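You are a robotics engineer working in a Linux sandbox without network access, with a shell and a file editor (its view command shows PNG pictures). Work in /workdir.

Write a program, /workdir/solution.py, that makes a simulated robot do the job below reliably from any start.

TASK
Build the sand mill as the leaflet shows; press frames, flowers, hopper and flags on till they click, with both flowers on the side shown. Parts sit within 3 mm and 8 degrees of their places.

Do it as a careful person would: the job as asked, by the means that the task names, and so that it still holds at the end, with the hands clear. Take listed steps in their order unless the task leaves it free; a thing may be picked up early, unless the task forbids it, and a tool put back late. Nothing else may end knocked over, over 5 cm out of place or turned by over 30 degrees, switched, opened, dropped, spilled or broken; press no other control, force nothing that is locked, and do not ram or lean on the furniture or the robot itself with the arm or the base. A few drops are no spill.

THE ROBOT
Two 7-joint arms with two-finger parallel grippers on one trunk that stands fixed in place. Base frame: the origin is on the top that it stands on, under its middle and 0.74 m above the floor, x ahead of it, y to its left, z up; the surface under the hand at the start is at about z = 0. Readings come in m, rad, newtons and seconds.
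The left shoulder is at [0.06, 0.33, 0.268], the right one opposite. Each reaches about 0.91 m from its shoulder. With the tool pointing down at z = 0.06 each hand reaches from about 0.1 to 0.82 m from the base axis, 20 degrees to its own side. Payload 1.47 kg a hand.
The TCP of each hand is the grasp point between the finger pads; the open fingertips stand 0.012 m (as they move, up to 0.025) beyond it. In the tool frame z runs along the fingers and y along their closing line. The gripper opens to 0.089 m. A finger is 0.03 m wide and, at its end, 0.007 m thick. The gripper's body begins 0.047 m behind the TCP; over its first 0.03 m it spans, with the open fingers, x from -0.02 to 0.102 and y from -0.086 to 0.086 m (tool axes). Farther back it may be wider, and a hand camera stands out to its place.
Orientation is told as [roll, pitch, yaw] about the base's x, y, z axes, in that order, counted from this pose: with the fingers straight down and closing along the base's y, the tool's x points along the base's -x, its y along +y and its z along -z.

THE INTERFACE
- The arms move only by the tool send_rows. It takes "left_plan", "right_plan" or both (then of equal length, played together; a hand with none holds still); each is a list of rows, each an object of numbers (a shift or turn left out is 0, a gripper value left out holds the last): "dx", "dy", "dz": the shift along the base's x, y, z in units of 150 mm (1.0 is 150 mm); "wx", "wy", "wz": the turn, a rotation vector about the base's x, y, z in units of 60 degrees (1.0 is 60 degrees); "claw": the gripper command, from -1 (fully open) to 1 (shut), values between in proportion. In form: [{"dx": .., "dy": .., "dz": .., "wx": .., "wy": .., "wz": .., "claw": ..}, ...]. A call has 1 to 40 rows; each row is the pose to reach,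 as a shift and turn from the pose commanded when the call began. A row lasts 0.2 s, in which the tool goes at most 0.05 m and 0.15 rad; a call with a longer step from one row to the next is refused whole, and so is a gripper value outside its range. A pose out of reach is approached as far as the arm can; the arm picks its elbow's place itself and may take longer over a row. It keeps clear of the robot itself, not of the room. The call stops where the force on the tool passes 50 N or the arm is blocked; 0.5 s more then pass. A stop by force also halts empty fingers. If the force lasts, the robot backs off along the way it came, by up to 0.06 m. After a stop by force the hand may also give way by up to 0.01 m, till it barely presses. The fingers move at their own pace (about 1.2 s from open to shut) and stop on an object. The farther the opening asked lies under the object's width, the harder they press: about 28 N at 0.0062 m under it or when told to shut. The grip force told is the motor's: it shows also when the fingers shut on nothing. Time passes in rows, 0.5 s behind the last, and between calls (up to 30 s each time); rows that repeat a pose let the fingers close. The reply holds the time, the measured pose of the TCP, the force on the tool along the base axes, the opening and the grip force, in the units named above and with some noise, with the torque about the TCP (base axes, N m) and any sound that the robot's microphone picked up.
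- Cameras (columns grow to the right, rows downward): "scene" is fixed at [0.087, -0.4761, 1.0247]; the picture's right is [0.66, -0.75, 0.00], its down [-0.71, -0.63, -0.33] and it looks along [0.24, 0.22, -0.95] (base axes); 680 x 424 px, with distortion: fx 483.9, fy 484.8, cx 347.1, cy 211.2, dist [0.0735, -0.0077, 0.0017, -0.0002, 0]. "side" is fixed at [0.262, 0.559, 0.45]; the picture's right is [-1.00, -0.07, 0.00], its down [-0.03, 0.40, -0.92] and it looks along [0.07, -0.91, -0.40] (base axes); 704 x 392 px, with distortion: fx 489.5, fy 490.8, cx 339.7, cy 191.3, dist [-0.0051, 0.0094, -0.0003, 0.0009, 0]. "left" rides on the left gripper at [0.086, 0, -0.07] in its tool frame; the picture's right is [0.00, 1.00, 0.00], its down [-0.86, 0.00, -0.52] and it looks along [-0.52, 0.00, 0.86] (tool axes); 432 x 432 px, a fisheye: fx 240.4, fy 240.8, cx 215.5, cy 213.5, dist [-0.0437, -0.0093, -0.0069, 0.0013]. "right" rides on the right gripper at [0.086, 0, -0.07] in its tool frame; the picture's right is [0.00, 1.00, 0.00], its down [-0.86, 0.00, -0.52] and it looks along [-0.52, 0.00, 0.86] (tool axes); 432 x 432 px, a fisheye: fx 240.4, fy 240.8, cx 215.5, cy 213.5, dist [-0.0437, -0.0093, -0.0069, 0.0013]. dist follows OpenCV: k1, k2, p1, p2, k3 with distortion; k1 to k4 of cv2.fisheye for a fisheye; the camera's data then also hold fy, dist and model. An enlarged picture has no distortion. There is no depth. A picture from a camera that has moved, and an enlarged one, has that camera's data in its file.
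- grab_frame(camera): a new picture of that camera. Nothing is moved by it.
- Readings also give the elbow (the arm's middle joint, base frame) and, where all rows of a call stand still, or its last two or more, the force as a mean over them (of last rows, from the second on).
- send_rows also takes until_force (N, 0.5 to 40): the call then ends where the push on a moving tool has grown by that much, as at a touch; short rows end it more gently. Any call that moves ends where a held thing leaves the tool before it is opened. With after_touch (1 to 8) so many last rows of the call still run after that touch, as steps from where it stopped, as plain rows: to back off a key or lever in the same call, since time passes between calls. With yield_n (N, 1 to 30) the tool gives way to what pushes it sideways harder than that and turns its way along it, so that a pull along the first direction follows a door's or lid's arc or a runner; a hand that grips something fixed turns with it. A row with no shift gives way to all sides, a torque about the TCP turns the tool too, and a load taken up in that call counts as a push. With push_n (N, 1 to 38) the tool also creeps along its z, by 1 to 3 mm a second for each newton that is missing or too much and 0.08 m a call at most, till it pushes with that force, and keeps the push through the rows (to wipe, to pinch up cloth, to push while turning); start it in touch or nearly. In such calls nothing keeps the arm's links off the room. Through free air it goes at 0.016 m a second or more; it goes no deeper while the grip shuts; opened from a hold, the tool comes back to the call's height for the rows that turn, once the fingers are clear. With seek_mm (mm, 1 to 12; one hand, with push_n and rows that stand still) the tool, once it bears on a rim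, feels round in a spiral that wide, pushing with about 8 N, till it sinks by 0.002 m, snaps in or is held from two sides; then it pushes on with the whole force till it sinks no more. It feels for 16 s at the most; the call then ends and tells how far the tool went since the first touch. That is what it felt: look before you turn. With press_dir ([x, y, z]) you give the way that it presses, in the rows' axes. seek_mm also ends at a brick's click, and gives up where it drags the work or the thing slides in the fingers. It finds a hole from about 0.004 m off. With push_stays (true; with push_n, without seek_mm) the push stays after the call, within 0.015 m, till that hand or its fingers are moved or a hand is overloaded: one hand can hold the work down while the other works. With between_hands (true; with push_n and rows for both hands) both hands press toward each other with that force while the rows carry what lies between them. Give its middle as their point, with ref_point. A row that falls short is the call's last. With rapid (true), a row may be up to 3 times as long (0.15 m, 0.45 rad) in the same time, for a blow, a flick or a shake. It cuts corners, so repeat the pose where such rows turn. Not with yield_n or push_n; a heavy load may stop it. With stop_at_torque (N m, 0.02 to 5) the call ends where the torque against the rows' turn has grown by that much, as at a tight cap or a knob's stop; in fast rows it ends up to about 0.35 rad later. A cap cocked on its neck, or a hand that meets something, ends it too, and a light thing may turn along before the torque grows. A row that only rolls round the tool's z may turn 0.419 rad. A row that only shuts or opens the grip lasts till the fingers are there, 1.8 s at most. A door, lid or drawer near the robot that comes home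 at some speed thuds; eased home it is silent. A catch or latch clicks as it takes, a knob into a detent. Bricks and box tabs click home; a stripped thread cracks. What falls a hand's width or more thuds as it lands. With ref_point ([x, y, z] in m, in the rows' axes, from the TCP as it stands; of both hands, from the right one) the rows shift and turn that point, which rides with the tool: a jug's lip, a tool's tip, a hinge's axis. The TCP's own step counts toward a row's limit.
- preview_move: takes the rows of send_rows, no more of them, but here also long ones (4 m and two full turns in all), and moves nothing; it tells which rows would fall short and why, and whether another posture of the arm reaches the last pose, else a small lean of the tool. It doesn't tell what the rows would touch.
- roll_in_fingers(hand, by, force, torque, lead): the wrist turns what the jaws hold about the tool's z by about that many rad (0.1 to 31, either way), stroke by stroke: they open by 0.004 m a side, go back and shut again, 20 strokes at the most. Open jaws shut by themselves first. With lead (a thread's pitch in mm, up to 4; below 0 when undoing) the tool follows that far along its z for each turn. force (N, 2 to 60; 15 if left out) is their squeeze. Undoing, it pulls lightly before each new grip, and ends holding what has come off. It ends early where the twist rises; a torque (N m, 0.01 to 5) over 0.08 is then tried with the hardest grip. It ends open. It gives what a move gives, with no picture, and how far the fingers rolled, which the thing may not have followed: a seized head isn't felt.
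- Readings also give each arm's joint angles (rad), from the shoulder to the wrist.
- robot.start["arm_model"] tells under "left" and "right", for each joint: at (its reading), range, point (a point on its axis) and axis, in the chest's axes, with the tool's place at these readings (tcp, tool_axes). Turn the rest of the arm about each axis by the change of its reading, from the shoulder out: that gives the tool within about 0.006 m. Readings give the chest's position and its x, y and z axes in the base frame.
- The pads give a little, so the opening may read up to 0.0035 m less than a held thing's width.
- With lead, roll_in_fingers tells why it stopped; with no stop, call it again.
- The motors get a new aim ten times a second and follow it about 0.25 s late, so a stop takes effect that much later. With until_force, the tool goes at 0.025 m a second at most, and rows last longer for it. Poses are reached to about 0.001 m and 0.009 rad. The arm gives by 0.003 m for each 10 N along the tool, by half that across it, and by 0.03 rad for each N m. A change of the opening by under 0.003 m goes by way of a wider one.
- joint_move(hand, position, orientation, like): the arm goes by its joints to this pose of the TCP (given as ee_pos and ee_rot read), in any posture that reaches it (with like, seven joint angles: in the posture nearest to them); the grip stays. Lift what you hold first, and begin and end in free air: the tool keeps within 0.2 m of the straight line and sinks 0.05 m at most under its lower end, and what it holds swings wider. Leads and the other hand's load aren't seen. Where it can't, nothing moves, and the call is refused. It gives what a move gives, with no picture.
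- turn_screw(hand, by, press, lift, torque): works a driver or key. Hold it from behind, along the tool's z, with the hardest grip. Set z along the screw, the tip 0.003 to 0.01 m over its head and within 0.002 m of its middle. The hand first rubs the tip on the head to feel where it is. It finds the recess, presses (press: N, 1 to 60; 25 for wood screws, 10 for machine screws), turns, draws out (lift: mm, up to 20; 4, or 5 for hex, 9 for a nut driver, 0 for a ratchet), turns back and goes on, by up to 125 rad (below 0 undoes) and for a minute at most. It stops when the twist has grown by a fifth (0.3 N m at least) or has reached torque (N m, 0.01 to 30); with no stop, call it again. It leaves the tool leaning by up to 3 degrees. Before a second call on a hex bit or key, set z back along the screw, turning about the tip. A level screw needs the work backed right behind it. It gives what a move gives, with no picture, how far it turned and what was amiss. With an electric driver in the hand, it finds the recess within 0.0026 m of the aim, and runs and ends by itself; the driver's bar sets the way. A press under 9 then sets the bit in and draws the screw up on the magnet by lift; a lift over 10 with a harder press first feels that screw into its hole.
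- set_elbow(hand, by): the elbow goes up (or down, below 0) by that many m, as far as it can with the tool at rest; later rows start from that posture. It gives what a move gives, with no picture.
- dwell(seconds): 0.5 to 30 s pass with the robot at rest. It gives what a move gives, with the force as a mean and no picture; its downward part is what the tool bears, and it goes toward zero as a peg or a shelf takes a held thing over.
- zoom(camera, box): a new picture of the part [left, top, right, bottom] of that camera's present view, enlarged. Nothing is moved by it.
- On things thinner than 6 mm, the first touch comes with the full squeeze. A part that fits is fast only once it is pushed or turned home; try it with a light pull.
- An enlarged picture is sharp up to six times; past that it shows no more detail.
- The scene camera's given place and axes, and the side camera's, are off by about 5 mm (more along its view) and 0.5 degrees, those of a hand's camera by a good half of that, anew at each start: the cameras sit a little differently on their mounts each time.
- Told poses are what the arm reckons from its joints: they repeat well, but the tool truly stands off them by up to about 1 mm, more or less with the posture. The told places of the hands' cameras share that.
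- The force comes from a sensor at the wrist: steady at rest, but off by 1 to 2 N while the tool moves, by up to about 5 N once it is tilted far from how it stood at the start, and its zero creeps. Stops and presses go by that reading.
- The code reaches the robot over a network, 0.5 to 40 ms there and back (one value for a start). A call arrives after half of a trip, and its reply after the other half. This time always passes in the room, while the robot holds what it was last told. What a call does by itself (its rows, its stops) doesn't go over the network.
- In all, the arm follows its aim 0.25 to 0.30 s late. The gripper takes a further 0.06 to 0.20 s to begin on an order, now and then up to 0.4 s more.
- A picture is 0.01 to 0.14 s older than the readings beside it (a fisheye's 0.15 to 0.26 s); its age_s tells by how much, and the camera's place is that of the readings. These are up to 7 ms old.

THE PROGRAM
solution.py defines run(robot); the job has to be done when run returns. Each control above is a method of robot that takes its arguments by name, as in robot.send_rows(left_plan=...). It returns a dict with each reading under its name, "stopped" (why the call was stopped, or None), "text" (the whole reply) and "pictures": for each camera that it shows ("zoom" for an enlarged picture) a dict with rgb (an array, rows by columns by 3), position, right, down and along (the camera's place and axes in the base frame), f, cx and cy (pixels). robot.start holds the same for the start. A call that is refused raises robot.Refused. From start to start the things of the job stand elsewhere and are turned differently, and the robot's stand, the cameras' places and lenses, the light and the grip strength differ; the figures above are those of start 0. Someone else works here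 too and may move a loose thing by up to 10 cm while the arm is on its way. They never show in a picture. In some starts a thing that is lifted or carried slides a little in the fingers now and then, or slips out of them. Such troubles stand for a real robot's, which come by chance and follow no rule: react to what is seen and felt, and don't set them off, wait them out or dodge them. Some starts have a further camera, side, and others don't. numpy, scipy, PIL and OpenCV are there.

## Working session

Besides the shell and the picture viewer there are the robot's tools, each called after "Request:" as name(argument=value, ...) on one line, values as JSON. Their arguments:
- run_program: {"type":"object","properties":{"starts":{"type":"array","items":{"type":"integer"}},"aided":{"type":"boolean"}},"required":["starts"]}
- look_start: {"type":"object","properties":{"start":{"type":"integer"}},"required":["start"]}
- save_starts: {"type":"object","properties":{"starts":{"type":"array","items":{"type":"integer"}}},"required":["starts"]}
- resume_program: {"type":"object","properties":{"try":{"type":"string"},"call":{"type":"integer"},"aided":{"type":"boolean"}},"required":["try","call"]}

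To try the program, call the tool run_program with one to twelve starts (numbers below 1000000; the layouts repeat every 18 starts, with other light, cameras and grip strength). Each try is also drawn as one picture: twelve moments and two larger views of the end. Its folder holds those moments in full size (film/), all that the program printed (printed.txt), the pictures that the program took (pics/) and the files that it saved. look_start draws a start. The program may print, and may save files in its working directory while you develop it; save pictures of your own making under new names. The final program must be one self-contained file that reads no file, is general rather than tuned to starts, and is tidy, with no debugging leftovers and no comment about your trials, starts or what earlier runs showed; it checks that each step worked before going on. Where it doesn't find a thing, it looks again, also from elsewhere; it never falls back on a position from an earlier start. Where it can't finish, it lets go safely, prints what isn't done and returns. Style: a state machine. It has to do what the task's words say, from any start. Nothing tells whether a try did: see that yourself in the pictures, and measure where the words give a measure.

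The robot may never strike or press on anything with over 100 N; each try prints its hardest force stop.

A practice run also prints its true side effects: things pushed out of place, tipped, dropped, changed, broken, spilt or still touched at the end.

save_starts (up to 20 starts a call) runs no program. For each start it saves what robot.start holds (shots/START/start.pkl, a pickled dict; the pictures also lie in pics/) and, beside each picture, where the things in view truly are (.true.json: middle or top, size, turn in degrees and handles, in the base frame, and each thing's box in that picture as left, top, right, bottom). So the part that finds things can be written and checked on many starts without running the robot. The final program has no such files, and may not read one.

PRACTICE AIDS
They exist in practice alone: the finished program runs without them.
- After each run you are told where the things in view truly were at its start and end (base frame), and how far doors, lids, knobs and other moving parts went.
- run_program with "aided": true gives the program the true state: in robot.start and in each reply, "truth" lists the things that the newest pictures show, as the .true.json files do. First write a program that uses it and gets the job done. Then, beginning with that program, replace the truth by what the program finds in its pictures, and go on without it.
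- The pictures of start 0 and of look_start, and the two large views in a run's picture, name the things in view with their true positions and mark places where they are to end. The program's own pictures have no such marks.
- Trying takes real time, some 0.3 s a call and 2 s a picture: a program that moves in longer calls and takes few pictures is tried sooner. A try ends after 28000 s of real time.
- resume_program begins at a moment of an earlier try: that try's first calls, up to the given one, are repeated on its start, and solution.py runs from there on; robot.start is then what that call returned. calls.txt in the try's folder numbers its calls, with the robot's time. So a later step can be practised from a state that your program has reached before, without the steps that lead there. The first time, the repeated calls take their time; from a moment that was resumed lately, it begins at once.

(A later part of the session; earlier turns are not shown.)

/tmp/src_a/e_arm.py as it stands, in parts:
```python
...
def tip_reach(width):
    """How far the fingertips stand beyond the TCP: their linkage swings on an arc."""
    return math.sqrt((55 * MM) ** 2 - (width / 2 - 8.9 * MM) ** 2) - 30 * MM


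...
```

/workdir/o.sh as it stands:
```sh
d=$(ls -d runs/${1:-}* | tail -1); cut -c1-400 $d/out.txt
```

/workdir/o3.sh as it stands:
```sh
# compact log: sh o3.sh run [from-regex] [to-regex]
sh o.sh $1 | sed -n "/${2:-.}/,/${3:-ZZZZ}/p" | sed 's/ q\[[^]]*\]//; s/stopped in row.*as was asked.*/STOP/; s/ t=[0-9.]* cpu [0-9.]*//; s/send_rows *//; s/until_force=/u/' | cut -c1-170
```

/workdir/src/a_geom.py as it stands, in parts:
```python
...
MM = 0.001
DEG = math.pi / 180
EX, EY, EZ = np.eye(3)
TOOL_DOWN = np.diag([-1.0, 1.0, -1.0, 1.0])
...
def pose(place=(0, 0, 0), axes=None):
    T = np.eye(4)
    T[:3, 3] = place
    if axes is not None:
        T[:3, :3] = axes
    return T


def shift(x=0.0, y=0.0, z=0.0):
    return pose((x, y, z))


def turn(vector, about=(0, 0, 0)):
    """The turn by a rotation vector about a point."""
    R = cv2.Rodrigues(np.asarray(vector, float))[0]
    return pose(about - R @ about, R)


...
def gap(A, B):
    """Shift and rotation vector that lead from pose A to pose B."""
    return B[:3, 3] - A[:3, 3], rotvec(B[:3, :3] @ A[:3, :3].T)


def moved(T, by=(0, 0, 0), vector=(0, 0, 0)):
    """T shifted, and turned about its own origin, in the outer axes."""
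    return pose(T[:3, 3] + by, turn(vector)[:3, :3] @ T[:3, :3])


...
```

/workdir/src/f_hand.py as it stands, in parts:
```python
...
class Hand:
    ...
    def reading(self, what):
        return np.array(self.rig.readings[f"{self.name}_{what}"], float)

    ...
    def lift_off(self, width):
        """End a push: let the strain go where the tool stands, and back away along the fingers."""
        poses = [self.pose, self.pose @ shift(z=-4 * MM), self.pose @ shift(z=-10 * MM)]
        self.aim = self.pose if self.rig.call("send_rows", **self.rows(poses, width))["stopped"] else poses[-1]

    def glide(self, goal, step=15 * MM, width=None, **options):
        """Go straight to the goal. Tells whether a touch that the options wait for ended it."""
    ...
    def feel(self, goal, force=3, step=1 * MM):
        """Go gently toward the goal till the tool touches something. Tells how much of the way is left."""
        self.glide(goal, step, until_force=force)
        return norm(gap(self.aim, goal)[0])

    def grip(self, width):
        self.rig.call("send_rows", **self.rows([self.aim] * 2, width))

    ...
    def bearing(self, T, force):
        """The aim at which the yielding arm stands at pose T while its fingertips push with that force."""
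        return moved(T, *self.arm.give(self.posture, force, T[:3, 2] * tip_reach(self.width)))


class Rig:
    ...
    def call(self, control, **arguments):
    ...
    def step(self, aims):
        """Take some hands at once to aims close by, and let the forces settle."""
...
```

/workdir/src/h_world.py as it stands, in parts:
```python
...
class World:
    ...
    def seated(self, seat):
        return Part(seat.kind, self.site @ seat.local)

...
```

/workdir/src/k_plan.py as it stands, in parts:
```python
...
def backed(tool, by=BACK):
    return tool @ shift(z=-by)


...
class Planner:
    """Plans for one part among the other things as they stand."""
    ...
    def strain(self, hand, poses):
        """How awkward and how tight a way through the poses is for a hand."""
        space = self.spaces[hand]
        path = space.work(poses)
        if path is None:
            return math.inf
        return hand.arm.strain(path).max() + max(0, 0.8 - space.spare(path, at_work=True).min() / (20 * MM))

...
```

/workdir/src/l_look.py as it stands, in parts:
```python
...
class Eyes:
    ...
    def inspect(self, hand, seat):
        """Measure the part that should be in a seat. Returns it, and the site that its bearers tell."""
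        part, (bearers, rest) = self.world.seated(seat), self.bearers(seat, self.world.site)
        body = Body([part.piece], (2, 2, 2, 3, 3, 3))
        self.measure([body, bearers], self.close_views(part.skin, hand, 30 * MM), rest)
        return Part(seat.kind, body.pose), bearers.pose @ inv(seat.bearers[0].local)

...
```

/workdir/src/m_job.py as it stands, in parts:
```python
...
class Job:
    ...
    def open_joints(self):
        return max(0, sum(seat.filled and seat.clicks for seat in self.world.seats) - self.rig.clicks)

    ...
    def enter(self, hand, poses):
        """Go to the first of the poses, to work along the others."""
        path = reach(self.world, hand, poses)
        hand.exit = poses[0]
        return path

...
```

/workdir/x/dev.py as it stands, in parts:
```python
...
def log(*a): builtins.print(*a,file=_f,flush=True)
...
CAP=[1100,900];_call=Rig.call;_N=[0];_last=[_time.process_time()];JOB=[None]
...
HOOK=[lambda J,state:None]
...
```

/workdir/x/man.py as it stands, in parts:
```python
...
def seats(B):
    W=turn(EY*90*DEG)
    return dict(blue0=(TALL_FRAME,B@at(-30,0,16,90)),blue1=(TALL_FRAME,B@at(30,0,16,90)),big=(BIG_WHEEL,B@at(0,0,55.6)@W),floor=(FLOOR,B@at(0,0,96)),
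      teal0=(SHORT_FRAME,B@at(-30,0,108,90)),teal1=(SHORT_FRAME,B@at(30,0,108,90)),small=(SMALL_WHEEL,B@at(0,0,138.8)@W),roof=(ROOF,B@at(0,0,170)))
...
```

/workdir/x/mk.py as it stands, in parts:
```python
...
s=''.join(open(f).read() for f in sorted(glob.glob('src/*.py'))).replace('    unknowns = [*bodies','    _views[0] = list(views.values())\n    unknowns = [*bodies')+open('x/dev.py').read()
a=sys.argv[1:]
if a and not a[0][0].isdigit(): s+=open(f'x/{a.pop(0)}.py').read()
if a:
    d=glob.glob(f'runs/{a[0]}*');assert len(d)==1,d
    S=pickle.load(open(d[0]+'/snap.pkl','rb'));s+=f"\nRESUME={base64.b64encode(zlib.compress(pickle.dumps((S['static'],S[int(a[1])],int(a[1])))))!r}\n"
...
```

```bash
cd /workdir; for r in 033_start0 033_start11; do sh o3.sh $r | sed -E 's/ \| [^)]*\)/)/' | grep -v -E "^ +fit|joint_move|HOLD|FIND" | tail -62 | cut -c1-100; done
```

```text
== 0 SURVEY clicks 0
   #5 grab_frame right
   #9 grab_frame right
   #13 grab_frame right
   #17 grab_frame right
   #21 grab_frame left
   #25 grab_frame left
   #29 grab_frame left
   #33 grab_frame left
  CAM left (-0.4 -0.5 1.6)
  CAM right (-1.9 -0.5 -2.2)
== 57 PLAN clicks 0
== 57 PICK_UP clicks 0 flag right seat None  (300.1 -368.5 5.9) lean 15 cost 0.4
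   #58 right (277.9 -598.8 372.3) F[-0.2, 0.1, 0.1] w20.5/0
   #63 right (328.9 -344.5 74.1) F[-0.3, -0.1, 0.2] w20.5/0
   #64 u4 right (318.3 -344.1 36.4) F[-0.5, -0.2, 0.8] w20.5/0 STOP
   #65 right (318.4 -344.0 37.8) F[-1.9, 0.3, 4.5] w6.4/27
   #66 right (318.2 -344.7 61.8) F[-0.3, -0.5, 0.4] w6.4/28
   #67 right (317.9 -344.5 97.5) F[-0.4, -0.3, 0.3] w6.4/27
== 67 PUT_DOWN clicks 0
   #69 u3 right (211.8 -63.7 34.0) F[-0.6, -0.9, 1.5] w6.4/28
   #70 right (211.8 -63.7 34.0) F[-0.5, -0.9, 1.6] w20.7/0
   #71 right (243.2 -97.1 74.0) F[-0.7, -0.9, 1.1] w20.7/0
== 74 PLAN clicks 0
== 74 PICK_UP clicks 0 blue frame right seat 1  (395.1 -60.0 15.7) lean 0 cost 0.1
   #75 right (243.0 -96.9 73.8) F[-0.5, -0.9, 1.3] w26.0/0
   #83 right (395.7 -59.4 129.2) F[-0.1, 0.1, -0.2] w26.0/0
   #84 u4 right (395.6 -59.4 89.1) F[-0.1, 0.2, 0.0] w26.0/0
   #85 right (395.5 -59.5 89.0) F[-0.1, 0.0, 0.0] w8.0/28
   #86 right (395.7 -59.2 114.1) F[-0.1, 0.3, -0.4] w8.0/28
   #87 right (395.2 -59.4 213.7) F[0.1, 0.4, -0.5] w8.0/28
== 87 INSERT clicks 0
   #89 right (350.6 -215.5 114.3) F[-0.1, 0.3, -0.3] w8.0/28
   #93 right (353.3 -216.4 102.6) F[-0.2, 0.1, -0.2] w8.0/27
   #97 right (353.1 -216.3 101.4) F[-0.2, 0.2, -0.2] w8.0/28
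   #98 u3 right (353.3 -216.4 90.4) F[-0.1, 0.2, -0.2] w8.0/28
   #99 right (353.4 -216.3 90.6) F[0.1, 0.3, -0.3] w8.0/28
   #100 right (352.7 -217.0 90.3) F[0.0, 0.2, -0.4] w8.0/28
   #101 right (352.9 -216.9 89.9) F[0.3, 0.2, 1.9] w8.0/28
   #102 right (352.5 -216.7 89.8) F[0.6, -0.4, 4.8] w8.0/28
   #103 right (352.3 -216.4 89.6) F[0.1, 0.3, 8.3] w8.0/28
   #104 right (352.3 -216.5 88.8) F[0.8, 1.0, 10.6] w8.0/28 heard: snap
   #105 right (352.3 -216.2 88.8) F[-0.1, 0.1, 0.0] w25.3/0
   #106 right (350.3 -217.5 143.1) F[-0.1, 0.1, -0.3] w25.3/0
== 106 INSPECT clicks 1
  CHECK blue frame 0.2 mm 0.8 deg (-30.0 0.2 16.0)
== 109 PLAN clicks 1
== 109 PICK_UP clicks 1 blue frame right seat 2  (394.5 38.6 15.8) lean 0 cost 0.1
   #110 right (350.3 -217.5 142.8) F[-0.1, 0.3, 0.0] w25.3/0
!! PICK_UP: the blue frame is not where it was expected
== 115 RECOVER clicks 1
   #116 right (394.2 39.6 149.0) F[-0.2, 0.2, -0.2] w25.3/0
== 116 FINISH clicks 1
== 284 PRESS_HOME clicks 2
   #285 left (311.2 -77.0 209.6) F[0.1, 0.0, 0.2] w35.2/0
   #287 left (314.6 -83.6 213.0) F[-0.2, -0.2, 0.2] w35.2/0
   #288 u3 left (314.7 -84.1 203.6) F[-0.1, -0.2, 0.1] w35.2/0
   #289 left (314.7 -84.1 203.6) F[-0.2, -0.2, 0.2] w35.2/0
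   #290 left (314.6 -83.4 202.0) F[-0.2, -0.2, -0.1] w35.2/0
   #291 left (314.7 -83.6 201.8) F[-0.1, -0.4, 1.9] w35.2/0
   #292 left (314.7 -83.1 201.8) F[-0.1, -0.6, 4.0] w35.2/1
   #293 left (314.7 -83.5 201.7) F[-0.4, -0.3, 6.8] w35.2/0
   #294 left (314.5 -83.4 201.6) F[0.1, -0.6, 9.2] w35.7/1
   #295 left (314.3 -83.7 201.2) F[-0.1, -0.9, 13.4] w36.1/1
   #296 left (315.4 -83.7 201.0) F[1.0, -0.8, 17.4] w34.7/3
   #297 left (315.7 -83.6 200.8) F[0.5, -0.7, 23.0] w35.7/3
   #298 left (315.3 -83.6 200.6) F[0.7, -0.7, 28.6] w36.1/5
   #299 left (318.1 -82.2 203.1) F[-1.4, -0.4, 7.9] w35.2/0 heard: pop stopped in row 2 (left hand):
   #300 left (315.1 -82.5 257.9) F[-0.2, 0.0, -0.1] w34.7/0 heard: snap
   #301 left (315.2 -82.8 258.0) F[-0.2, -0.3, 0.1] w34.7/0
   #303 left (311.5 -23.3 213.5) F[-0.2, -0.1, 0.2] w34.7/0
   #304 u3 left (311.6 -23.0 203.2) F[-0.1, -0.2, 0.2] w34.7/0
   #305 left (311.6 -23.0 203.3) F[-0.3, -0.2, 0.1] w34.7/0
   #306 left (311.9 -23.2 202.9) F[0.1, -0.3, 2.1] w34.7/1
   #307 left (311.8 -23.5 202.8) F[0.1, 0.0, 5.5] w34.7/0
   #308 left (311.4 -23.0 202.6) F[-0.1, 0.2, 8.4] w34.7/0
   #309 left (311.4 -22.7 201.4) F[0.1, 0.0, 10.1] w35.2/1
   #310 left (311.2 -23.5 201.3) F[-0.2, 0.9, 14.9] w35.7/2
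   #311 left (311.4 -23.2 201.0) F[-0.5, 0.8, 20.2] w36.1/4
   #312 left (311.4 -23.8 201.0) F[-0.6, 0.7, 26.6] w36.3/4 heard: snap
   #313 left (310.4 -22.7 219.4) F[0.1, -0.9, 4.8] w34.7/0 heard: pop stopped in row 3 (left hand): 
   #314 left (309.2 -21.2 256.7) F[0.1, -0.1, -0.1] w34.7/0
   #315 left (309.4 -21.7 257.1) F[0.1, -0.2, -0.1] w37.5/0
   #317 left (313.3 -53.7 143.5) F[-0.3, -0.4, 0.0] w37.5/0
   #318 u3 left (313.3 -53.7 134.1) F[-0.3, -0.1, 0.0] w37.5/0
   #319 left (313.3 -53.7 134.1) F[-0.5, -0.1, 0.0] w37.5/0
   #320 left (313.5 -53.8 133.4) F[0.4, -0.1, 1.1] w37.5/0
   #321 left (313.2 -53.9 133.3) F[0.5, -0.4, 3.4] w38.0/1
   #322 left (313.5 -54.2 133.2) F[-0.8, -0.4, 6.5] w38.0/1
   #323 left (313.1 -54.1 133.1) F[0.5, -0.3, 8.9] w38.0/1
   #324 left (313.3 -53.5 132.4) F[-0.2, -0.3, 11.5] w38.0/2 heard: snap
   #325 left (313.2 -53.5 132.3) F[-0.7, 0.1, 15.3] w38.4/2
   #326 left (313.3 -53.8 132.3) F[-0.5, 0.7, 20.4] w38.9/4 heard: snap
   #327 left (313.4 -53.4 194.0) F[-0.3, 0.0, -0.1] w37.5/0
== 327 PLAN clicks 4
== 327 PICK_UP clicks 4 orange wheel right seat 7  (213.7 218.8 21.8) lean 0 cost 0.1
   #328 right (428.2 -122.2 165.0) F[-0.2, -0.4, 1.7] w63.3/0
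   #336 right (212.0 218.9 72.3) F[-0.4, 0.5, 0.2] w63.3/0
   #337 u4 right (211.9 219.1 32.3) F[-0.4, 0.6, 0.2] w63.3/0
   #338 right (211.9 219.0 32.3) F[-0.2, 0.7, 0.5] w44.9/27
   #339 right (211.7 218.8 57.9) F[0.3, 0.5, 0.2] w44.9/28
   #340 right (211.8 218.7 79.9) F[-0.1, 0.6, -0.1] w44.9/28
== 340 INSERT clicks 4
   #344 right (313.0 -52.8 204.1) F[0.1, 0.5, 0.3] w44.9/28
   #348 right (308.5 -46.2 194.2) F[0.0, 0.4, 0.0] w44.9/27
   #352 right (308.5 -46.4 192.1) F[-0.4, 0.7, 0.4] w44.9/28
   #353 u3 right (308.2 -46.4 158.9) F[-0.1, 0.8, -0.1] w44.9/27
   #354 right (308.2 -46.4 158.9) F[-0.1, 0.8, 0.1] w63.3/0
   #355 right (308.3 -46.3 219.4) F[-0.1, 0.8, 0.2] w63.3/0
== 355 INSPECT clicks 4
  CHECK orange wheel 0.5 mm 0.2 deg (-0.4 0.3 138.7)
== 358 PLAN clicks 4
!! PLAN: no way was found to fetch the roof
== 358 RECOVER clicks 4
== 358 FINISH clicks 4
```

```bash
cd /workdir; head -c 60000 runs/034_start11/out.txt | sed 's/ q\[[^]]*\]//; s/stopped in row.*as was asked.*/STOP/; s/ t=[0-9.]* cpu [0-9.]*//; s/send_rows *//; s/until_force=/u/' | sed -E 's/ \| [^)]*\)/)/' | grep -v -E "^ +fit|joint_move|HOLD|FIND" | grep -B2 -E "heard|^>" | cut -c1-100 | head -90
```

```text
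   #197 left (313.3 -53.8 120.3) F[-0.1, -0.5, 0.3] w58.0/28
   #198 left (313.3 -53.8 120.3) F[0.0, -0.5, 0.0] w58.0/27
   #199 left (313.5 -55.0 120.2) F[-0.1, -0.3, 0.4] w58.0/27 heard: pop, pop
--
   #209 left (313.1 -53.7 132.4) F[1.0, -0.5, 2.5] w38.9/0
   #210 left (313.1 -53.7 132.3) F[0.0, -0.6, 6.0] w38.9/0
   #211 left (313.1 -54.0 132.4) F[0.0, 0.2, 10.7] w38.9/1 heard: snap
   #212 left (313.0 -53.9 132.4) F[1.4, -1.2, 14.2] w38.4/3
   #213 left (313.0 -53.9 132.3) F[1.0, 0.4, 19.1] w38.4/3
   #214 left (313.0 -54.1 132.3) F[0.8, -1.1, 24.6] w38.9/4 heard: snap
   #215 left (313.9 -54.3 151.5) F[0.2, -0.9, 1.4] w37.5/0 stopped in row 2 (left hand): the held th
> 0 grip  0.7  -0.7  1.4 PP open  n=0 floor z 95.3 -1(0.2,0.3;1.8) 2(0.3,1.3;2.2) 5(0.3,0.3;2.3) 10(
--
   #222 left (312.1 -52.9 118.7) F[-0.1, -0.4, 0.2] w58.0/28
   #223 left (312.1 -52.9 118.7) F[0.0, -0.4, 0.4] w58.0/27
   #224 left (311.7 -51.4 118.8) F[-0.4, -0.5, 0.1] w58.0/27 heard: pop, pop
--
   #233 left (310.3 -51.8 132.3) F[0.7, -0.7, 2.2] w38.4/1
   #234 left (310.4 -52.3 132.2) F[-0.6, -0.7, 8.7] w38.9/1
   #235 left (310.1 -52.7 131.8) F[-1.5, 1.4, 18.2] w41.6/7 heard: snap, snap
   #236 left (309.0 -50.0 135.2) F[-0.9, -0.7, 0.5] w37.3/0 heard: pop stopped in row 2 (left hand):
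> 1 grip  0.7  -0.7 PP open  n=0 floor z 95.3 2(0.1,1.0;2.3) 8(0.1,-0.3;2.4) 18(-2.1,-1.1;2.8)SS off
--
   #244 left (311.0 -52.8 119.1) F[-0.4, -0.3, 0.6] w58.0/28
   #245 left (311.0 -52.8 119.1) F[-0.1, -0.2, 0.5] w58.0/28
   #246 left (311.5 -53.9 119.4) F[-0.3, -0.3, 0.7] w58.0/27 heard: pop
--
   #256 left (311.8 -52.8 132.5) F[-0.6, -0.2, 3.3] w38.4/0
   #257 left (311.7 -52.9 132.5) F[-0.8, 0.4, 8.3] w38.4/0
   #258 left (311.5 -52.6 131.5) F[-0.8, -0.2, 12.5] w40.5/2 heard: snap, snap
   #259 left (311.3 -52.2 164.0) F[-0.4, -0.5, 0.3] w38.0/0 heard: pop
> 2 grip  0.7  -0.7  1.4 P open  n=0 floor z 95.4 -0(-0.1,-0.4;2.1) 3(-0.4,-0.7;2.1) 8(-1.0,-0.9;2.1
--
   #265 left (310.7 -53.1 119.9) F[0.0, -0.5, 0.2] w74.1/0
   #266 left (310.7 -53.0 120.0) F[-0.2, -0.4, 0.6] w58.0/28
   #267 left (310.4 -53.6 120.0) F[-0.5, -0.4, 0.4] w58.0/27 heard: pop
--
   #278 left (311.0 -53.0 132.3) F[-0.1, -0.1, 6.4] w38.4/0
   #279 left (310.6 -53.3 132.3) F[-0.1, 0.5, 10.9] w38.9/2
   #280 left (311.7 -52.9 132.6) F[0.1, 1.1, 16.4] w36.3/2 heard: snap
   #281 left (311.3 -53.0 132.6) F[0.9, 0.9, 22.7] w37.3/4 heard: snap
   #282 left (310.9 -53.6 144.0) F[0.1, -1.0, 1.4] w41.6/0 stopped in row 2 (left hand): the held th
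> 3 grip  0.7 P open  n=0 floor z 95.4 0(-0.0,-0.1;1.8) 3(-0.3,-0.4;2.3) 6(-0.2,0.1;2.3) 11(-0.8,0.1
--
  CHECK floor 1.1 mm 0.1 deg (0.6 -0.8 95.5)
   #288 left (309.0 -50.2 116.6) F[0.1, -0.4, 0.4] w74.3/0
   #289 left (309.1 -50.1 116.7) F[-0.1, -0.1, 0.5] w58.0/28 heard: pop
   #290 left (308.7 -50.7 116.5) F[0.0, -0.1, 0.3] w58.0/27 heard: pop
--
   #298 left (308.2 -50.8 132.3) F[-0.7, -0.3, 2.8] w38.4/0
   #299 left (308.2 -51.3 132.3) F[-0.3, 0.1, 5.2] w38.4/0
   #300 left (308.5 -51.7 132.2) F[-1.2, 1.4, 11.5] w38.9/2 heard: snap
   #301 left (308.7 -51.7 132.2) F[-0.5, 1.5, 19.2] w38.0/4
   #302 left (308.7 -51.5 132.1) F[-1.3, -0.1, 28.0] w38.0/7 heard: snap
   #303 left (306.2 -47.6 132.9) F[-0.5, 0.1, -1.6] w38.0/0 stopped in row 2 (left hand): the held t
> 4 grip P 0.7 P open  n=0 floor z 95.3 2(-0.4,0.4;2.3) 9(-1.7,-0.4;2.4)S 16(-1.8,0.3;2.4) 25(-0.2,-
--
   #309 left (307.6 -51.6 120.3) F[-0.4, -0.3, -0.1] w74.1/0
   #310 left (307.5 -51.4 121.2) F[-0.1, -0.2, 0.4] w58.0/28
   #311 left (307.9 -52.8 121.3) F[-0.3, -0.1, 0.2] w58.0/28 heard: pop, pop
--
   #322 left (306.9 -51.6 132.4) F[0.1, -0.2, 2.0] w38.4/0
   #323 left (306.9 -51.1 132.3) F[-0.1, -0.3, 4.5] w38.4/0
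   #324 left (307.0 -51.7 132.3) F[0.0, -0.5, 8.1] w38.0/1 heard: snap
--
   #326 left (307.1 -51.5 132.2) F[0.0, -0.8, 14.3] w38.9/2
   #327 left (306.6 -51.4 131.8) F[0.1, 0.3, 19.2] w39.1/3
   #328 left (306.9 -51.6 131.8) F[0.2, -1.2, 24.6] w39.6/5 heard: snap
   #329 left (308.0 -52.4 145.8) F[-0.2, -0.6, 2.2] w37.5/0 stopped in row 2 (left hand): the held t
> 5 grip  0.7 PP open  n=0 floor z 95.3 0(0.1,0.1;1.1) -0(-0.0,-0.3;2.0) 2(0.2,0.1;2.2) 4(0.3,-0.1;2
--
   #336 left (304.7 -48.2 115.6) F[0.0, -0.2, 0.3] w58.0/27
   #337 left (304.3 -48.9 115.7) F[0.3, 0.3, 0.1] w58.0/27
   #338 left (305.1 -47.6 115.5) F[-0.6, -0.5, 0.0] w58.0/27 heard: pop, pop
--
   #346 left (302.6 -49.5 132.5) F[-0.1, -0.3, 3.4] w38.4/1
   #347 left (302.8 -49.7 132.3) F[-0.5, -0.2, 6.5] w38.4/1
   #348 left (303.0 -50.0 130.3) F[-0.1, 1.1, 11.4] w49.7/6 heard: snap
   #349 left (303.8 -50.1 132.7) F[-0.3, -0.2, 0.5] w38.0/0 heard: snap stopped in row 3 (left hand)
   #350 left (305.0 -51.3 132.8) F[-0.2, -0.4, 2.3] w38.0/0 heard: pop, pop
```

```bash
cd /workdir; cat x/mk.py; ls x; cat src/i_move.py | sed -n 1,171p
```

```text
# python3 x/mk.py [extra] [run call]
import sys,glob,pickle,zlib,base64,ast
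s=''.join(open(f).read() for f in sorted(glob.glob('src/*.py'))).replace('    unknowns = [*bodies','    _views[0] = list(views.values())\n    unknowns = [*bodies')+open('x/dev.py').read()
a=sys.argv[1:]
if a and not a[0][0].isdigit(): s+=open(f'x/{a.pop(0)}.py').read()
if a:
    d=glob.glob(f'runs/{a[0]}*');assert len(d)==1,d
    S=pickle.load(open(d[0]+'/snap.pkl','rb'));s+=f"\nRESUME={base64.b64encode(zlib.compress(pickle.dumps((S['static'],S[int(a[1])],int(a[1])))))!r}\n"
ast.parse(s);open('solution.py','w').write(s)
armmodel.py
cal0.pkl
col.py
core0.py
dev.py
e1.py
e10.py
e2.py
e3.py
e4.py
e5.py
e6.py
e7.py
e8.py
e9.py
g1.py
g2.py
g3.py
g4.py
geo.py
ld.py
lib.py
man.py
mk.py
mk.sh
models0.py
ov.py
p1.py
p8.py
pl.py
rv.py
s1.py
sub.py
sv.py
t10.py
t11.py
t12.py
t13.py
t14.py
t15.py
t16.py
t4.py
t5.py
t6.py
t7.py
t8.py
t9.py
tr.py
vis0.py
w0.pkl
w1.pkl
w10.pkl
w12.pkl
w13.pkl
w14.pkl
w15.pkl
w2.pkl
w3.pkl
w5.pkl
w7.pkl
w8.pkl
why.py
# ---------------------------------------------------------------------------
# Free ways for the arms
# ---------------------------------------------------------------------------

JOINT_LEVERS = np.array([0.5, 0.55, 0.45, 0.45, 0.25, 0.28, 0.1])   # about how far each joint swings things


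class Space:
    """The room that one arm has, as things stand now."""

    def __init__(self, world, hand, avoid=np.zeros((0, 4))):
        self.world, self.hand, self.arm = world, hand, hand.arm
        points = world.points()
        self.things = cKDTree(np.r_[points[spread(points, 7 * MM)], [-EZ]])
        self.avoid = np.r_[TRUNK_BALLS, hand.other.arm.balls(hand.other.posture)[self.arm.links == 0], avoid]
        self.tool = hand.tool_balls()

    def spare(self, postures, at_work=False):
        """For each posture, the least gap beyond the margins. At work the gripper may be near things."""
        links = np.r_[self.arm.links, np.full(len(self.tool), 7)]
        balls = np.concatenate([self.arm.balls(postures), balls_at(self.arm.tool_at(postures), self.tool)], 1)
        outer = balls[:, (links >= 3) & (links < (7 if at_work else 8))]
        centres, radii = outer[..., :3], outer[..., 3]
        upper = balls[:, links == 2]
        gaps = [self.world.wall_gaps(centres) - radii - (12 if at_work else 22) * MM,
                self.world.wall_gaps(upper[..., :3]) - upper[..., 3] - 8 * MM,
                centres[..., 2] - radii - self.world.ground - 15 * MM,
                self.things.query(centres, distance_upper_bound=0.085)[0] - radii - 14 * MM,
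                (ball_gaps(balls, self.avoid).min(2) - (10 * (links < 7) if at_work else 20) * MM)[:, links >= 2],
                ball_gaps(balls[:, links >= 5], balls[:, links <= 2]).min(2) - (32 if at_work else 25) * MM,
                ball_gaps(balls[:, links == 7], balls[:, (links == 3) | (links == 4)]).min(2) - 20 * MM]
        return np.concatenate(gaps, 1).min(1)

    def strains(self, goals, at_work=False):
        """For each of many poses, the strain of the easiest free posture."""
        postures, strains = self.arm.choices(goals)
        reached = np.isfinite(strains)
        if reached.any():
            strains[reached] += np.where(self.spare(postures[reached], at_work) > 0, 0, np.inf)
        return strains.min(1)

    def passable(self, a, b, allowances):
        """Whether the straight way between two postures is free. At its ends it may be as tight as allowed."""
        length = norm((b - a) * JOINT_LEVERS)
        along = np.linspace(0, length, 2 + int(length / 0.015))
        least = sum(allowance * np.clip(1.3 - d / 0.08, 0, 1) for allowance, d in zip(allowances, (along, length - along)))
        postures = np.linspace(a, b, len(along))
        return all((self.spare(postures[part]) >= least[part]).all() for part in (slice(None, None, 5), slice(None)))

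    def route(self, goal):
        """Postures to pass on a free way to the goal posture, or None."""
        ends = np.array([self.hand.posture, goal])
        allowances = np.minimum(self.spare(ends) - 2 * MM, 0)
        if self.passable(*ends, allowances):
            return [goal]
        nodes = np.r_[ends, self.byways(ends)]
        allowances = np.r_[allowances, np.zeros(len(nodes) - 2)]
        lengths = np.linalg.norm((nodes[:, None] - nodes) * JOINT_LEVERS, axis=2) + 0.12
        lengths[0, 1] = lengths[1, 0] = 0
        free = set()
        for _ in range(1200):
            before = dijkstra(lengths, indices=0, return_predecessors=True)[1]
            way = [1]
            while way[0] > 0:
                way.insert(0, before[way[0]])
            if way[0] < 0:
                break
            for i, j in zip(way, way[1:]):
                if (i, j) not in free and not self.passable(nodes[i], nodes[j], allowances[[i, j]]):
                    lengths[i, j] = lengths[j, i] = 0
                    for k in {i, j} - {0, 1}:
                        lengths[k] *= 1.1
                    break
                free.add((i, j))
            else:
                return list(nodes[way[1:]])
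        return None

    def byways(self, ends):
        """Free postures above, behind and between two postures."""
        tools = self.arm.tool_at(ends)
        raised = [(moved(T @ shift(z=-back), EZ * rise), q) for T, q in zip(tools, ends)
                  for back in (0, 0.05, 0.12) for rise in (0.02, 0.07, 0.14, 0.24)]
        postures, good = self.arm.solve(*map(np.array, zip(*raised)))
        spreads = np.linspace(0.02, 0.4, 500)[:, None] / np.maximum(JOINT_LEVERS, 0.3)
        scattered = ends[0] + RANDOM.random((500, 1)) * (ends[1] - ends[0]) + RANDOM.normal(size=(500, 7)) * spreads
        scattered = np.clip(scattered, self.arm.limits[:, 0] + 0.15, self.arm.limits[:, 1] - 0.15)
        postures = np.r_[postures[good], scattered]
        places = self.arm.tool_at(postures)[:, :3, 3]
        postures = postures[(self.spare(postures) > 5 * MM) & (places[:, 0] > self.world.low[0]) & (places[:, 2] < 0.6)]
        return np.r_[postures[:60], RANDOM.permutation(postures[60:])[:60]]

    def path(self, posture, poses, allowance=0.0):
        """The postures that rows through the poses lead to from a first one, or None if they are not free."""
        path = self.arm.follow(posture, [T for A, B in zip(poses, poses[1:]) for T in line(A, B, 0.03, 0.2)])
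        return path if path is not None and self.spare(path, at_work=True).min() > -allowance else None

    def work(self, poses):
        """The easiest postures in which rows lead through the poses, or None."""
        for posture in self.arm.postures(poses[0]):
            if self.spare(posture[None], at_work=True)[0] > 0:
                path = self.path(posture, poses)
                if path is not None:
                    return path
        return None


def hop(hand, start, end, goal, splits=4):
    """Go straight from one posture to another: by the joints, in halves if need be, or at last by rows."""
    places = hand.arm.tool_at(np.linspace(start, end, 9))[:, :3, 3]
    bulge = np.linalg.norm(places - np.linspace(places[0], places[-1], 9), axis=1).max()
    short = not splits or norm((end - start) * JOINT_LEVERS) < 0.08
    if short or bulge < 0.12 and places[[0, -1], 2].min() - places[:, 2].min() < 0.03:
        with contextlib.suppress(Refusal):
            return hand.jump(end, goal)
    if short:
        return hand.glide(goal, 25 * MM)
    middle = (start + end) / 2
    hop(hand, start, middle, hand.arm.tool_at(middle), splits - 1)
    return hop(hand, middle, end, goal, splits - 1)


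def travel(world, hand, posture, goal):
    """Take a hand round everything to the goal pose in about that posture. Tells whether there was a way."""
    route = Space(world, hand, hand.other.balls()).route(posture) or []
    for node in route:
        hop(hand, hand.posture, node, goal if node is route[-1] else hand.arm.tool_at(node))
    return bool(route)


def visit(world, hand, goals, avoid=np.zeros((0, 4))):
    """Take a hand to the first of the goals that it can get to in free air. Tells whether there was one."""
    space = Space(world, hand, np.r_[hand.other.balls(), avoid])
    for goal in goals:
        for posture in hand.arm.postures(goal):
            if space.spare(posture[None])[0] > 5 * MM and travel(world, hand, posture, goal):
                return True
    return False


def perches(world, hand):
    """Poses high up on a hand's own side, from which it overlooks the mill if it can."""
    target = world.site[:3, 3] + 0.08 * EZ
    poses = [hand.looking(target, azimuth, elevation, distance) for distance in (0.38, 0.48, 0.58)
             for elevation in (40, 55) for azimuth in (-80, -55, -105, -30)]
    return poses + [moved(TOOL_DOWN, hand.arm.shoulder + (x, y, 0.15)) for y in (0, 0.15) for x in (0.3, 0.4, 0.2)]


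def make_way(world, hand, balls):
    """Take a hand out of the room that the balls need. Tells whether it is out."""
    if ball_gaps(hand.balls()[np.sum(hand.arm.links < 2):], balls).min() > 24 * MM:
        return True
    return hand.exit is None and visit(world, hand, perches(world, hand), balls)


def reach(world, hand, poses):
    """Take a hand to the first of the poses so that rows lead through the others. Returns the postures on that way."""
    space = Space(world, hand)
    path = space.work(poses)
    if path is None or not make_way(world, hand.other, hand.balls(path)):
        raise Trouble(f"no room to work for the {hand.name} hand")
    if not travel(world, hand, path[0], poses[0]):
        make_way(world, hand.other, hand.balls(np.r_[np.linspace(hand.posture, path[0], 6), path]))
        if not travel(world, hand, path[0], poses[0]):
            raise Trouble(f"no free way for the {hand.name} arm")
    path = space.path(hand.posture, poses, allowance=8 * MM)
    if path is None:
        raise Trouble(f"the {hand.name} arm arrived in a posture that leaves it no room")
    return path
```

```bash
cd /workdir; grep -n -A22 "def give" src/e_arm.py; grep -n -E "HOLD" runs/037_start11/out.txt | cut -c1-70 | paste - - | head -20
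```

```text
140:    def give(self, posture, force, lever):
141-        """The shift and turn by which the tool yields to a force that acts so far from the TCP."""
142-        links = self.motions(posture)
143-        J, along = self.twists(links), (links[7] @ self.tool)[:3, 2]
144-        wrench = np.r_[force, np.cross(lever, force)]
145-        yielding = J.T @ (JOINT_GIVE * (J @ wrench)) + wrench * np.repeat([0.17 * MM, 0.022], 3)
146-        return yielding[:3] + 0.11 * MM * along * (along @ force), yielding[3:]
147-
148-    def solve(self, goals, seeds, elbow_freedom=1.0):
149-        """Postures near the seeds that reach the goals, and which of them do so within the joints' ranges."""
150-        q = np.array(seeds, float)
151-        freedom = np.array([1, 1, elbow_freedom, 1, 1, 1, 1])
152-        for _ in range(14):
153-            links = self.motions(q)
154-            tools = links[:, 7] @ self.tool
155-            miss = np.c_[goals[..., :3, 3] - tools[:, :3, 3],
156-                         0.3 * rotvec(goals[..., :3, :3] @ tools[:, :3, :3].swapaxes(1, 2))]
157-            if np.abs(miss).max() < 1e-4:
158-                break
159-            J = self.twists(links) * np.repeat([1, 0.3], 3) * freedom[:, None]
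160-            step = (J @ np.linalg.solve(J.swapaxes(1, 2) @ J + 1e-4 * np.eye(6), miss[..., None]))[..., 0] * freedom
161-            q += step / np.maximum(1, np.abs(step).max(1, keepdims=True) / 0.7)
162-        q[:, ::2] = wrap(q[:, ::2])
57:  HOLD (0.4 0.4 72.9 | -179.9 0.2 0.2)	61:  HOLD (0.2 0.2 73.1 | -179.9 0.1 0.3)
91:  HOLD (0.3 0.2 73.1 | -179.8 0.2 -0.0)	95:  HOLD (0.5 0.1 72.9 | -179.8 0.2 0.1)
128:  HOLD (0.5 -0.8 3.0 | 89.7 17.0 -89.8)	132:  HOLD (0.2 -1.0 2.8 | 89.8 17.0 -89.8)
162:  HOLD (0.4 0.7 23.3 | 179.9 0.1 -179.7)	166:  HOLD (0.4 0.7 23.2 | 179.9 0.1 -179.8)
192:  HOLD (0.9 0.2 57.0 | -179.9 0.2 0.1)	196:  HOLD (1.0 0.3 57.0 | -179.9 0.1 0.0)
226:  HOLD (-0.0 -0.3 56.3 | 179.9 -0.1 -0.2)	230:  HOLD (-0.3 -0.4 56.3 | 179.8 -0.2 -0.1)
259:  HOLD (-0.5 -0.7 9.8 | 89.5 -6.4 -89.7)	263:  HOLD (-0.1 -1.0 10.2 | 89.7 -6.5 -89.6)
293:  HOLD (0.2 0.4 22.6 | -179.9 -0.1 0.1)	297:  HOLD (0.3 0.8 22.7 | -180.0 -0.1 0.1)
330:  HOLD (3.5 -0.5 30.8 | -179.9 20.0 -0.0)	334:  HOLD (3.7 -0.8 30.8 | -179.8 20.2 0.1)
406:  HOLD (2.2 -0.8 31.9 | 179.5 20.3 0.4)	410:  HOLD (2.1 -1.0 31.9 | 179.6 20.1 0.4)
451:  HOLD (15.8 1.0 88.3 | 179.5 14.8 1.5)	455:  HOLD (13.9 0.9 89.5 | 179.4 14.3 1.8)
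482:  HOLD (30.7 -1.2 93.2 | -179.7 24.6 -0.6)	486:  HOLD (30.9 -1.4 93.6 | -179.7 24.6 -0.3)
512:  HOLD (0.4 -0.7 51.3 | 179.6 0.0 -35.7)	516:  HOLD (0.7 -1.0 51.2 | 179.5 -0.0 -35.7)
571:  HOLD (-0.8 -0.9 75.5 | -179.8 -0.2 90.2)	575:  HOLD (-1.0 -0.9 75.9 | -179.6 0.1 90.6)
635:  HOLD (1.1 0.2 76.8 | -178.6 0.2 90.5)	639:  HOLD (0.9 0.2 77.1 | -178.7 0.1 90.2)
679:  HOLD (-0.3 -0.7 36.0 | 179.9 -0.6 -22.6)	683:  HOLD (0.2 -0.8 36.0 | 179.4 -0.4 -22.5)
```

```bash
cd /workdir
cat > x/k0.py <<'E'
# shared experiment helpers
def wr(h): return np.r_[h.force,h.reading('moment')]
class Meter:
    def __init__(s,J,h,R=None):
        s.J,s.h=J,h;J.rig.call('dwell',seconds=1.0);s.z=wr(h);s.T=h.pose;s.R=J.world.site[:3,:3];s.n=(J.rig.snaps,J.rig.pops);s.o=[]
    def note(s,tag=''):
        h=s.h;w=wr(h)-s.z;F=-w[:3];M=-w[3:]   # on the work, about TCP
        tip=h.pose[:3,2]*tip_reach(h.width);Mt=(M-np.cross(tip,F))@s.R;Fl=F@s.R;d=gap(s.T,h.pose)[0]@s.R/MM
        r=s.J.rig;ev='S'*(r.snaps-s.n[0])+'P'*(r.pops-s.n[1]);s.n=(r.snaps,r.pops)
        s.o.append('%s%.0f(%.1f,%.1f|%d,%d|%.1f)%s'%(tag,-Fl[2],Fl[0],Fl[1],Mt[0]*1e3,Mt[1]*1e3,d[2],ev))
        return -Fl[2]
    def end(s,name): log('>',name,'n=%d'%s.J.rig.clicks,*s.o)
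def ramp(J,h,m,most,done):
    start,force,depth=h.aim,0.,0.
    for _ in range(16):
        if done() or depth>7*MM or force>.9*most: break
        load=min(1.35*force+1.2,most)
        J.rig.step({h:h.bearing(moved(start,-EZ*(depth+.4*MM)),-EZ*load)})
        force=max(0,m.note());depth=gap(start,h.pose)[0]@-EZ
def seq(h,poses,width=None,**k):
    r=h.rig.call('send_rows',**h.rows(poses,width),**k);h.aim=h.pose if r['stopped'] else poses[-1]
E
cat > x/k1.py <<'E'
exec_k0=None
E
cat x/k0.py > x/k1.py; cat >> x/k1.py <<'E'
def hook(J,st):
    W=J.world;seat=W.seats[-1];pl=Planner(W,J.hands,None)
    up=shift(z=28*MM+tip_reach(0))
    opts=sorted([(pl.strain(h,[backed(t),t]),i,k,t) for i,h in enumerate(J.hands) for k in range(4) for t in [W.site@pose(seat.local[:3,3])@up@turn(EZ*k*90*DEG)@TOOL_DOWN]],key=lambda o:o[0])
    log('>',[(round(o[0],2),o[1],o[2]) for o in opts])
    _,i,k,tool=opts[0];h=J.hands[i]
    h.grip(0);J.enter(h,[backed(tool),tool]);h.glide(backed(tool,25*MM))
    tool=moved(tool,gap(W.seated(seat).pose,J.eyes.inspect(h,seat)[0].pose)[0])
    done=lambda: not J.open_joints()
    for n in range(3):
        h.glide(backed(tool,5*MM),5*MM);h.glide(backed(tool,1.5*MM),1*MM)
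        m=Meter(J,h);ramp(J,h,m,30,done);h.lift_off(0);m.note('off');m.end('ramp')
    for n in range(2):
        h.glide(backed(tool,1.5*MM),2*MM)
        m=Meter(J,h)
        for f in (4,12,24):
            h.aim=h.pose;r=J.rig.call('send_rows',**{h.name+'_plan':[{}]*8},push_n=f,yield_n=1);m.note()
        J.rig.call('send_rows',**{h.name+'_plan':[{'dz':.1},{'dz':.15}]});h.aim=h.pose;m.note('off');m.end('yield')
    for f,rows in ((12,1),(20,1),(28,1),(36,1),(20,2),(28,2),(24,4)):
        h.glide(backed(tool,1.5*MM),2*MM)
        m=Meter(J,h)
        seq(h,[h.bearing(tool,-EZ*f)]*rows+[backed(tool,3*MM),backed(tool,8*MM)]);m.note();m.end(f'tap {f} {rows}')
    h.glide(backed(tool));return True
HOOK[0]=hook;CAP[0]=150
E
python3 x/mk.py k1 037_start11 683; grep -c . runs/037_start11/calls.txt; sed -n 680,686p runs/037_start11/calls.txt | cut -c1-100
```

```text
763
680 1015.3 s send_rows
681 1016.4 s dwell
682 1016.4 s zoom
683 1016.4 s zoom
684 1019.0 s send_rows
685 1022.4 s joint_move
686 1024.2 s joint_move
```

Request:
resume_program(try="037_start11", call=683)

```text
start 11: the program ran to its end; ended at 1116 s after 76 calls; force stops 0; side effects: none; picture: runs/038_start11/film.png
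truly, at the start (base frame, m): green mill base middle [0.315, -0.055, 0.014], turned -87.0 degrees; white mill floor middle [0.184, -0.161, 0.008], turned -100.0 degrees; purple mill roof middle [0.357, -0.218, 0.008], turned -6.0 degrees; yellow mill wheel middle [0.291, 0.095, 0.031], turned -175.0 degrees; orange mill wheel middle [0.215, 0.213, 0.023], turned -160.0 degrees; red toy spade middle [0.39, -0.362, 0.053], turned -90.0 degrees; blue toy rake middle [0.39, -0.428, 0.048], turned -90.0 degrees; white sieve middle [0.436, -0.135, 0.014], turned -66.0 degrees; tall blue frame middle [0.395, 0.24, 0.055], turned -90.0 degrees; short teal frame middle [0.395, 0.19, 0.046], turned -90.0 degrees; tall blue frame middle [0.395, 0.14, 0.055], turned -90.0 degrees; short teal frame middle [0.395, 0.09, 0.046], turned -90.0 degrees; pink flower middle [0.31, -0.366, 0.03], turned -105.0 degrees; yellow flag middle [0.488, -0.081, 0.004], turned -30.0 degrees; pink flower middle [0.27, -0.428, 0.03], turned -90.0 degrees; yellow flag middle [0.3, -0.254, 0.004], turned 38.0 degrees
truly, at the end (base frame, m): green mill base middle [0.314, -0.054, 0.014], turned -87.0 degrees; white mill floor middle [0.315, -0.053, 0.104], turned -87.0 degrees; purple mill roof middle [0.315, -0.053, 0.178], turned -86.0 degrees; yellow mill wheel middle [0.314, -0.06, 0.056], turned 3.0 degrees; orange mill wheel middle [0.316, -0.059, 0.139], turned -177.0 degrees; red toy spade middle [0.351, 0.011, 0.053], turned -88.0 degrees; blue toy rake middle [0.358, -0.114, 0.048], turned 95.0 degrees; white sieve middle [0.314, -0.052, 0.226], turned 10.0 degrees; tall blue frame middle [0.313, -0.024, 0.055], turned -87.0 degrees; short teal frame middle [0.313, -0.023, 0.137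], turned -86.0 degrees; tall blue frame middle [0.316, -0.084, 0.055], turned -87.0 degrees; short teal frame middle [0.316, -0.083, 0.137], turned -87.0 degrees; pink flower middle [0.316, -0.1, 0.056], turned 3.0 degrees; yellow flag middle [0.322, -0.01, 0.214], turned -82.0 degrees; pink flower middle [0.318, -0.099, 0.139], turned -170.0 degrees; yellow flag middle [0.328, -0.095, 0.214], turned -87.0 degrees
```

```bash
cd /workdir; sh o.sh 038 | grep -E "^>|Trace|Error|CHECK|!!"
```

```text
> [(np.float64(0.04), 0, 2), (np.float64(0.06), 1, 3), (np.float64(0.06), 1, 0), (np.float64(0.08), 0, 3), (np.float64(0.17), 0, 1), (np.float64(0.19), 1, 2), (np.float64(0.19), 1, 1), (np.float64(0.21), 0, 0)]
  CHECK sieve 0.5 mm 1.3 deg (-0.2 0.4 211.8 | 0.2 -1.3 179.0)
> ramp n=5 1(0.1,-0.1|32,0|-1.0) 4(0.1,0.4|-10,-27|-1.1) 8(0.2,0.1|16,-16|-1.2) 14(1.7,0.4|34,-49|-1.1)S 20(0.3,-0.3|25,-44|-1.4)PPP 28(0.5,0.2|5,9|-1.6) off0(-0.4,0.2|-27,-58|8.1)
> ramp n=5 1(-0.1,-0.1|12,6|-1.0) 3(0.4,0.2|17,38|-1.0)S 6(-0.3,0.3|2,2|-1.1)P 10(0.2,-0.1|66,51|-1.2) 15(-0.3,-0.5|70,-40|-1.2) 23(1.9,-0.1|68,-16|-1.2) 29(-0.5,-0.3|46,6|-1.5) off-1(-0.1,0.1|6,-22|8.5)
> ramp n=5 -0(0.2,-0.1|2,4|-1.2) 1(0.2,-0.3|19,43|-1.6) 4(0.8,0.2|-20,90|-1.6)S 8(0.2,0.2|25,12|-1.7)P 14(0.3,0.1|21,56|-1.9) 22(0.3,-0.0|25,66|-2.0) 29(-0.5,0.1|-31,40|-2.2) off-0(0.5,0.2|-41,74|7.3)
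> yield n=6 3(-0.1,0.1|-13,-11|-1.7) 12(1.0,0.4|9,11|-1.7) 24(1.2,0.3|44,-53|-1.8) off-0(0.2,-0.1|4,34|3.7)S
> yield n=5 5(-0.0,-0.0|39,-12|-1.5)P 12(0.5,0.2|13,-61|-1.6) 23(0.7,0.5|-1,-113|-1.7) off-0(0.2,-0.1|24,33|4.3)
> tap 12 1 n=5 -0(-0.1,0.1|-3,-22|5.8)
> tap 20 1 n=5 -0(0.0,0.0|9,-10|6.4)
> tap 28 1 n=5 -0(0.1,-0.2|44,0|5.7)
> tap 36 1 n=5 -0(-0.1,0.3|-58,-19|6.4)
> tap 20 2 n=5 0(-0.2,0.3|-78,-30|6.6)
> tap 28 2 n=5 -0(-0.2,-0.3|25,-26|6.3)
> tap 24 4 n=5 1(0.1,-0.2|16,31|6.9)
```

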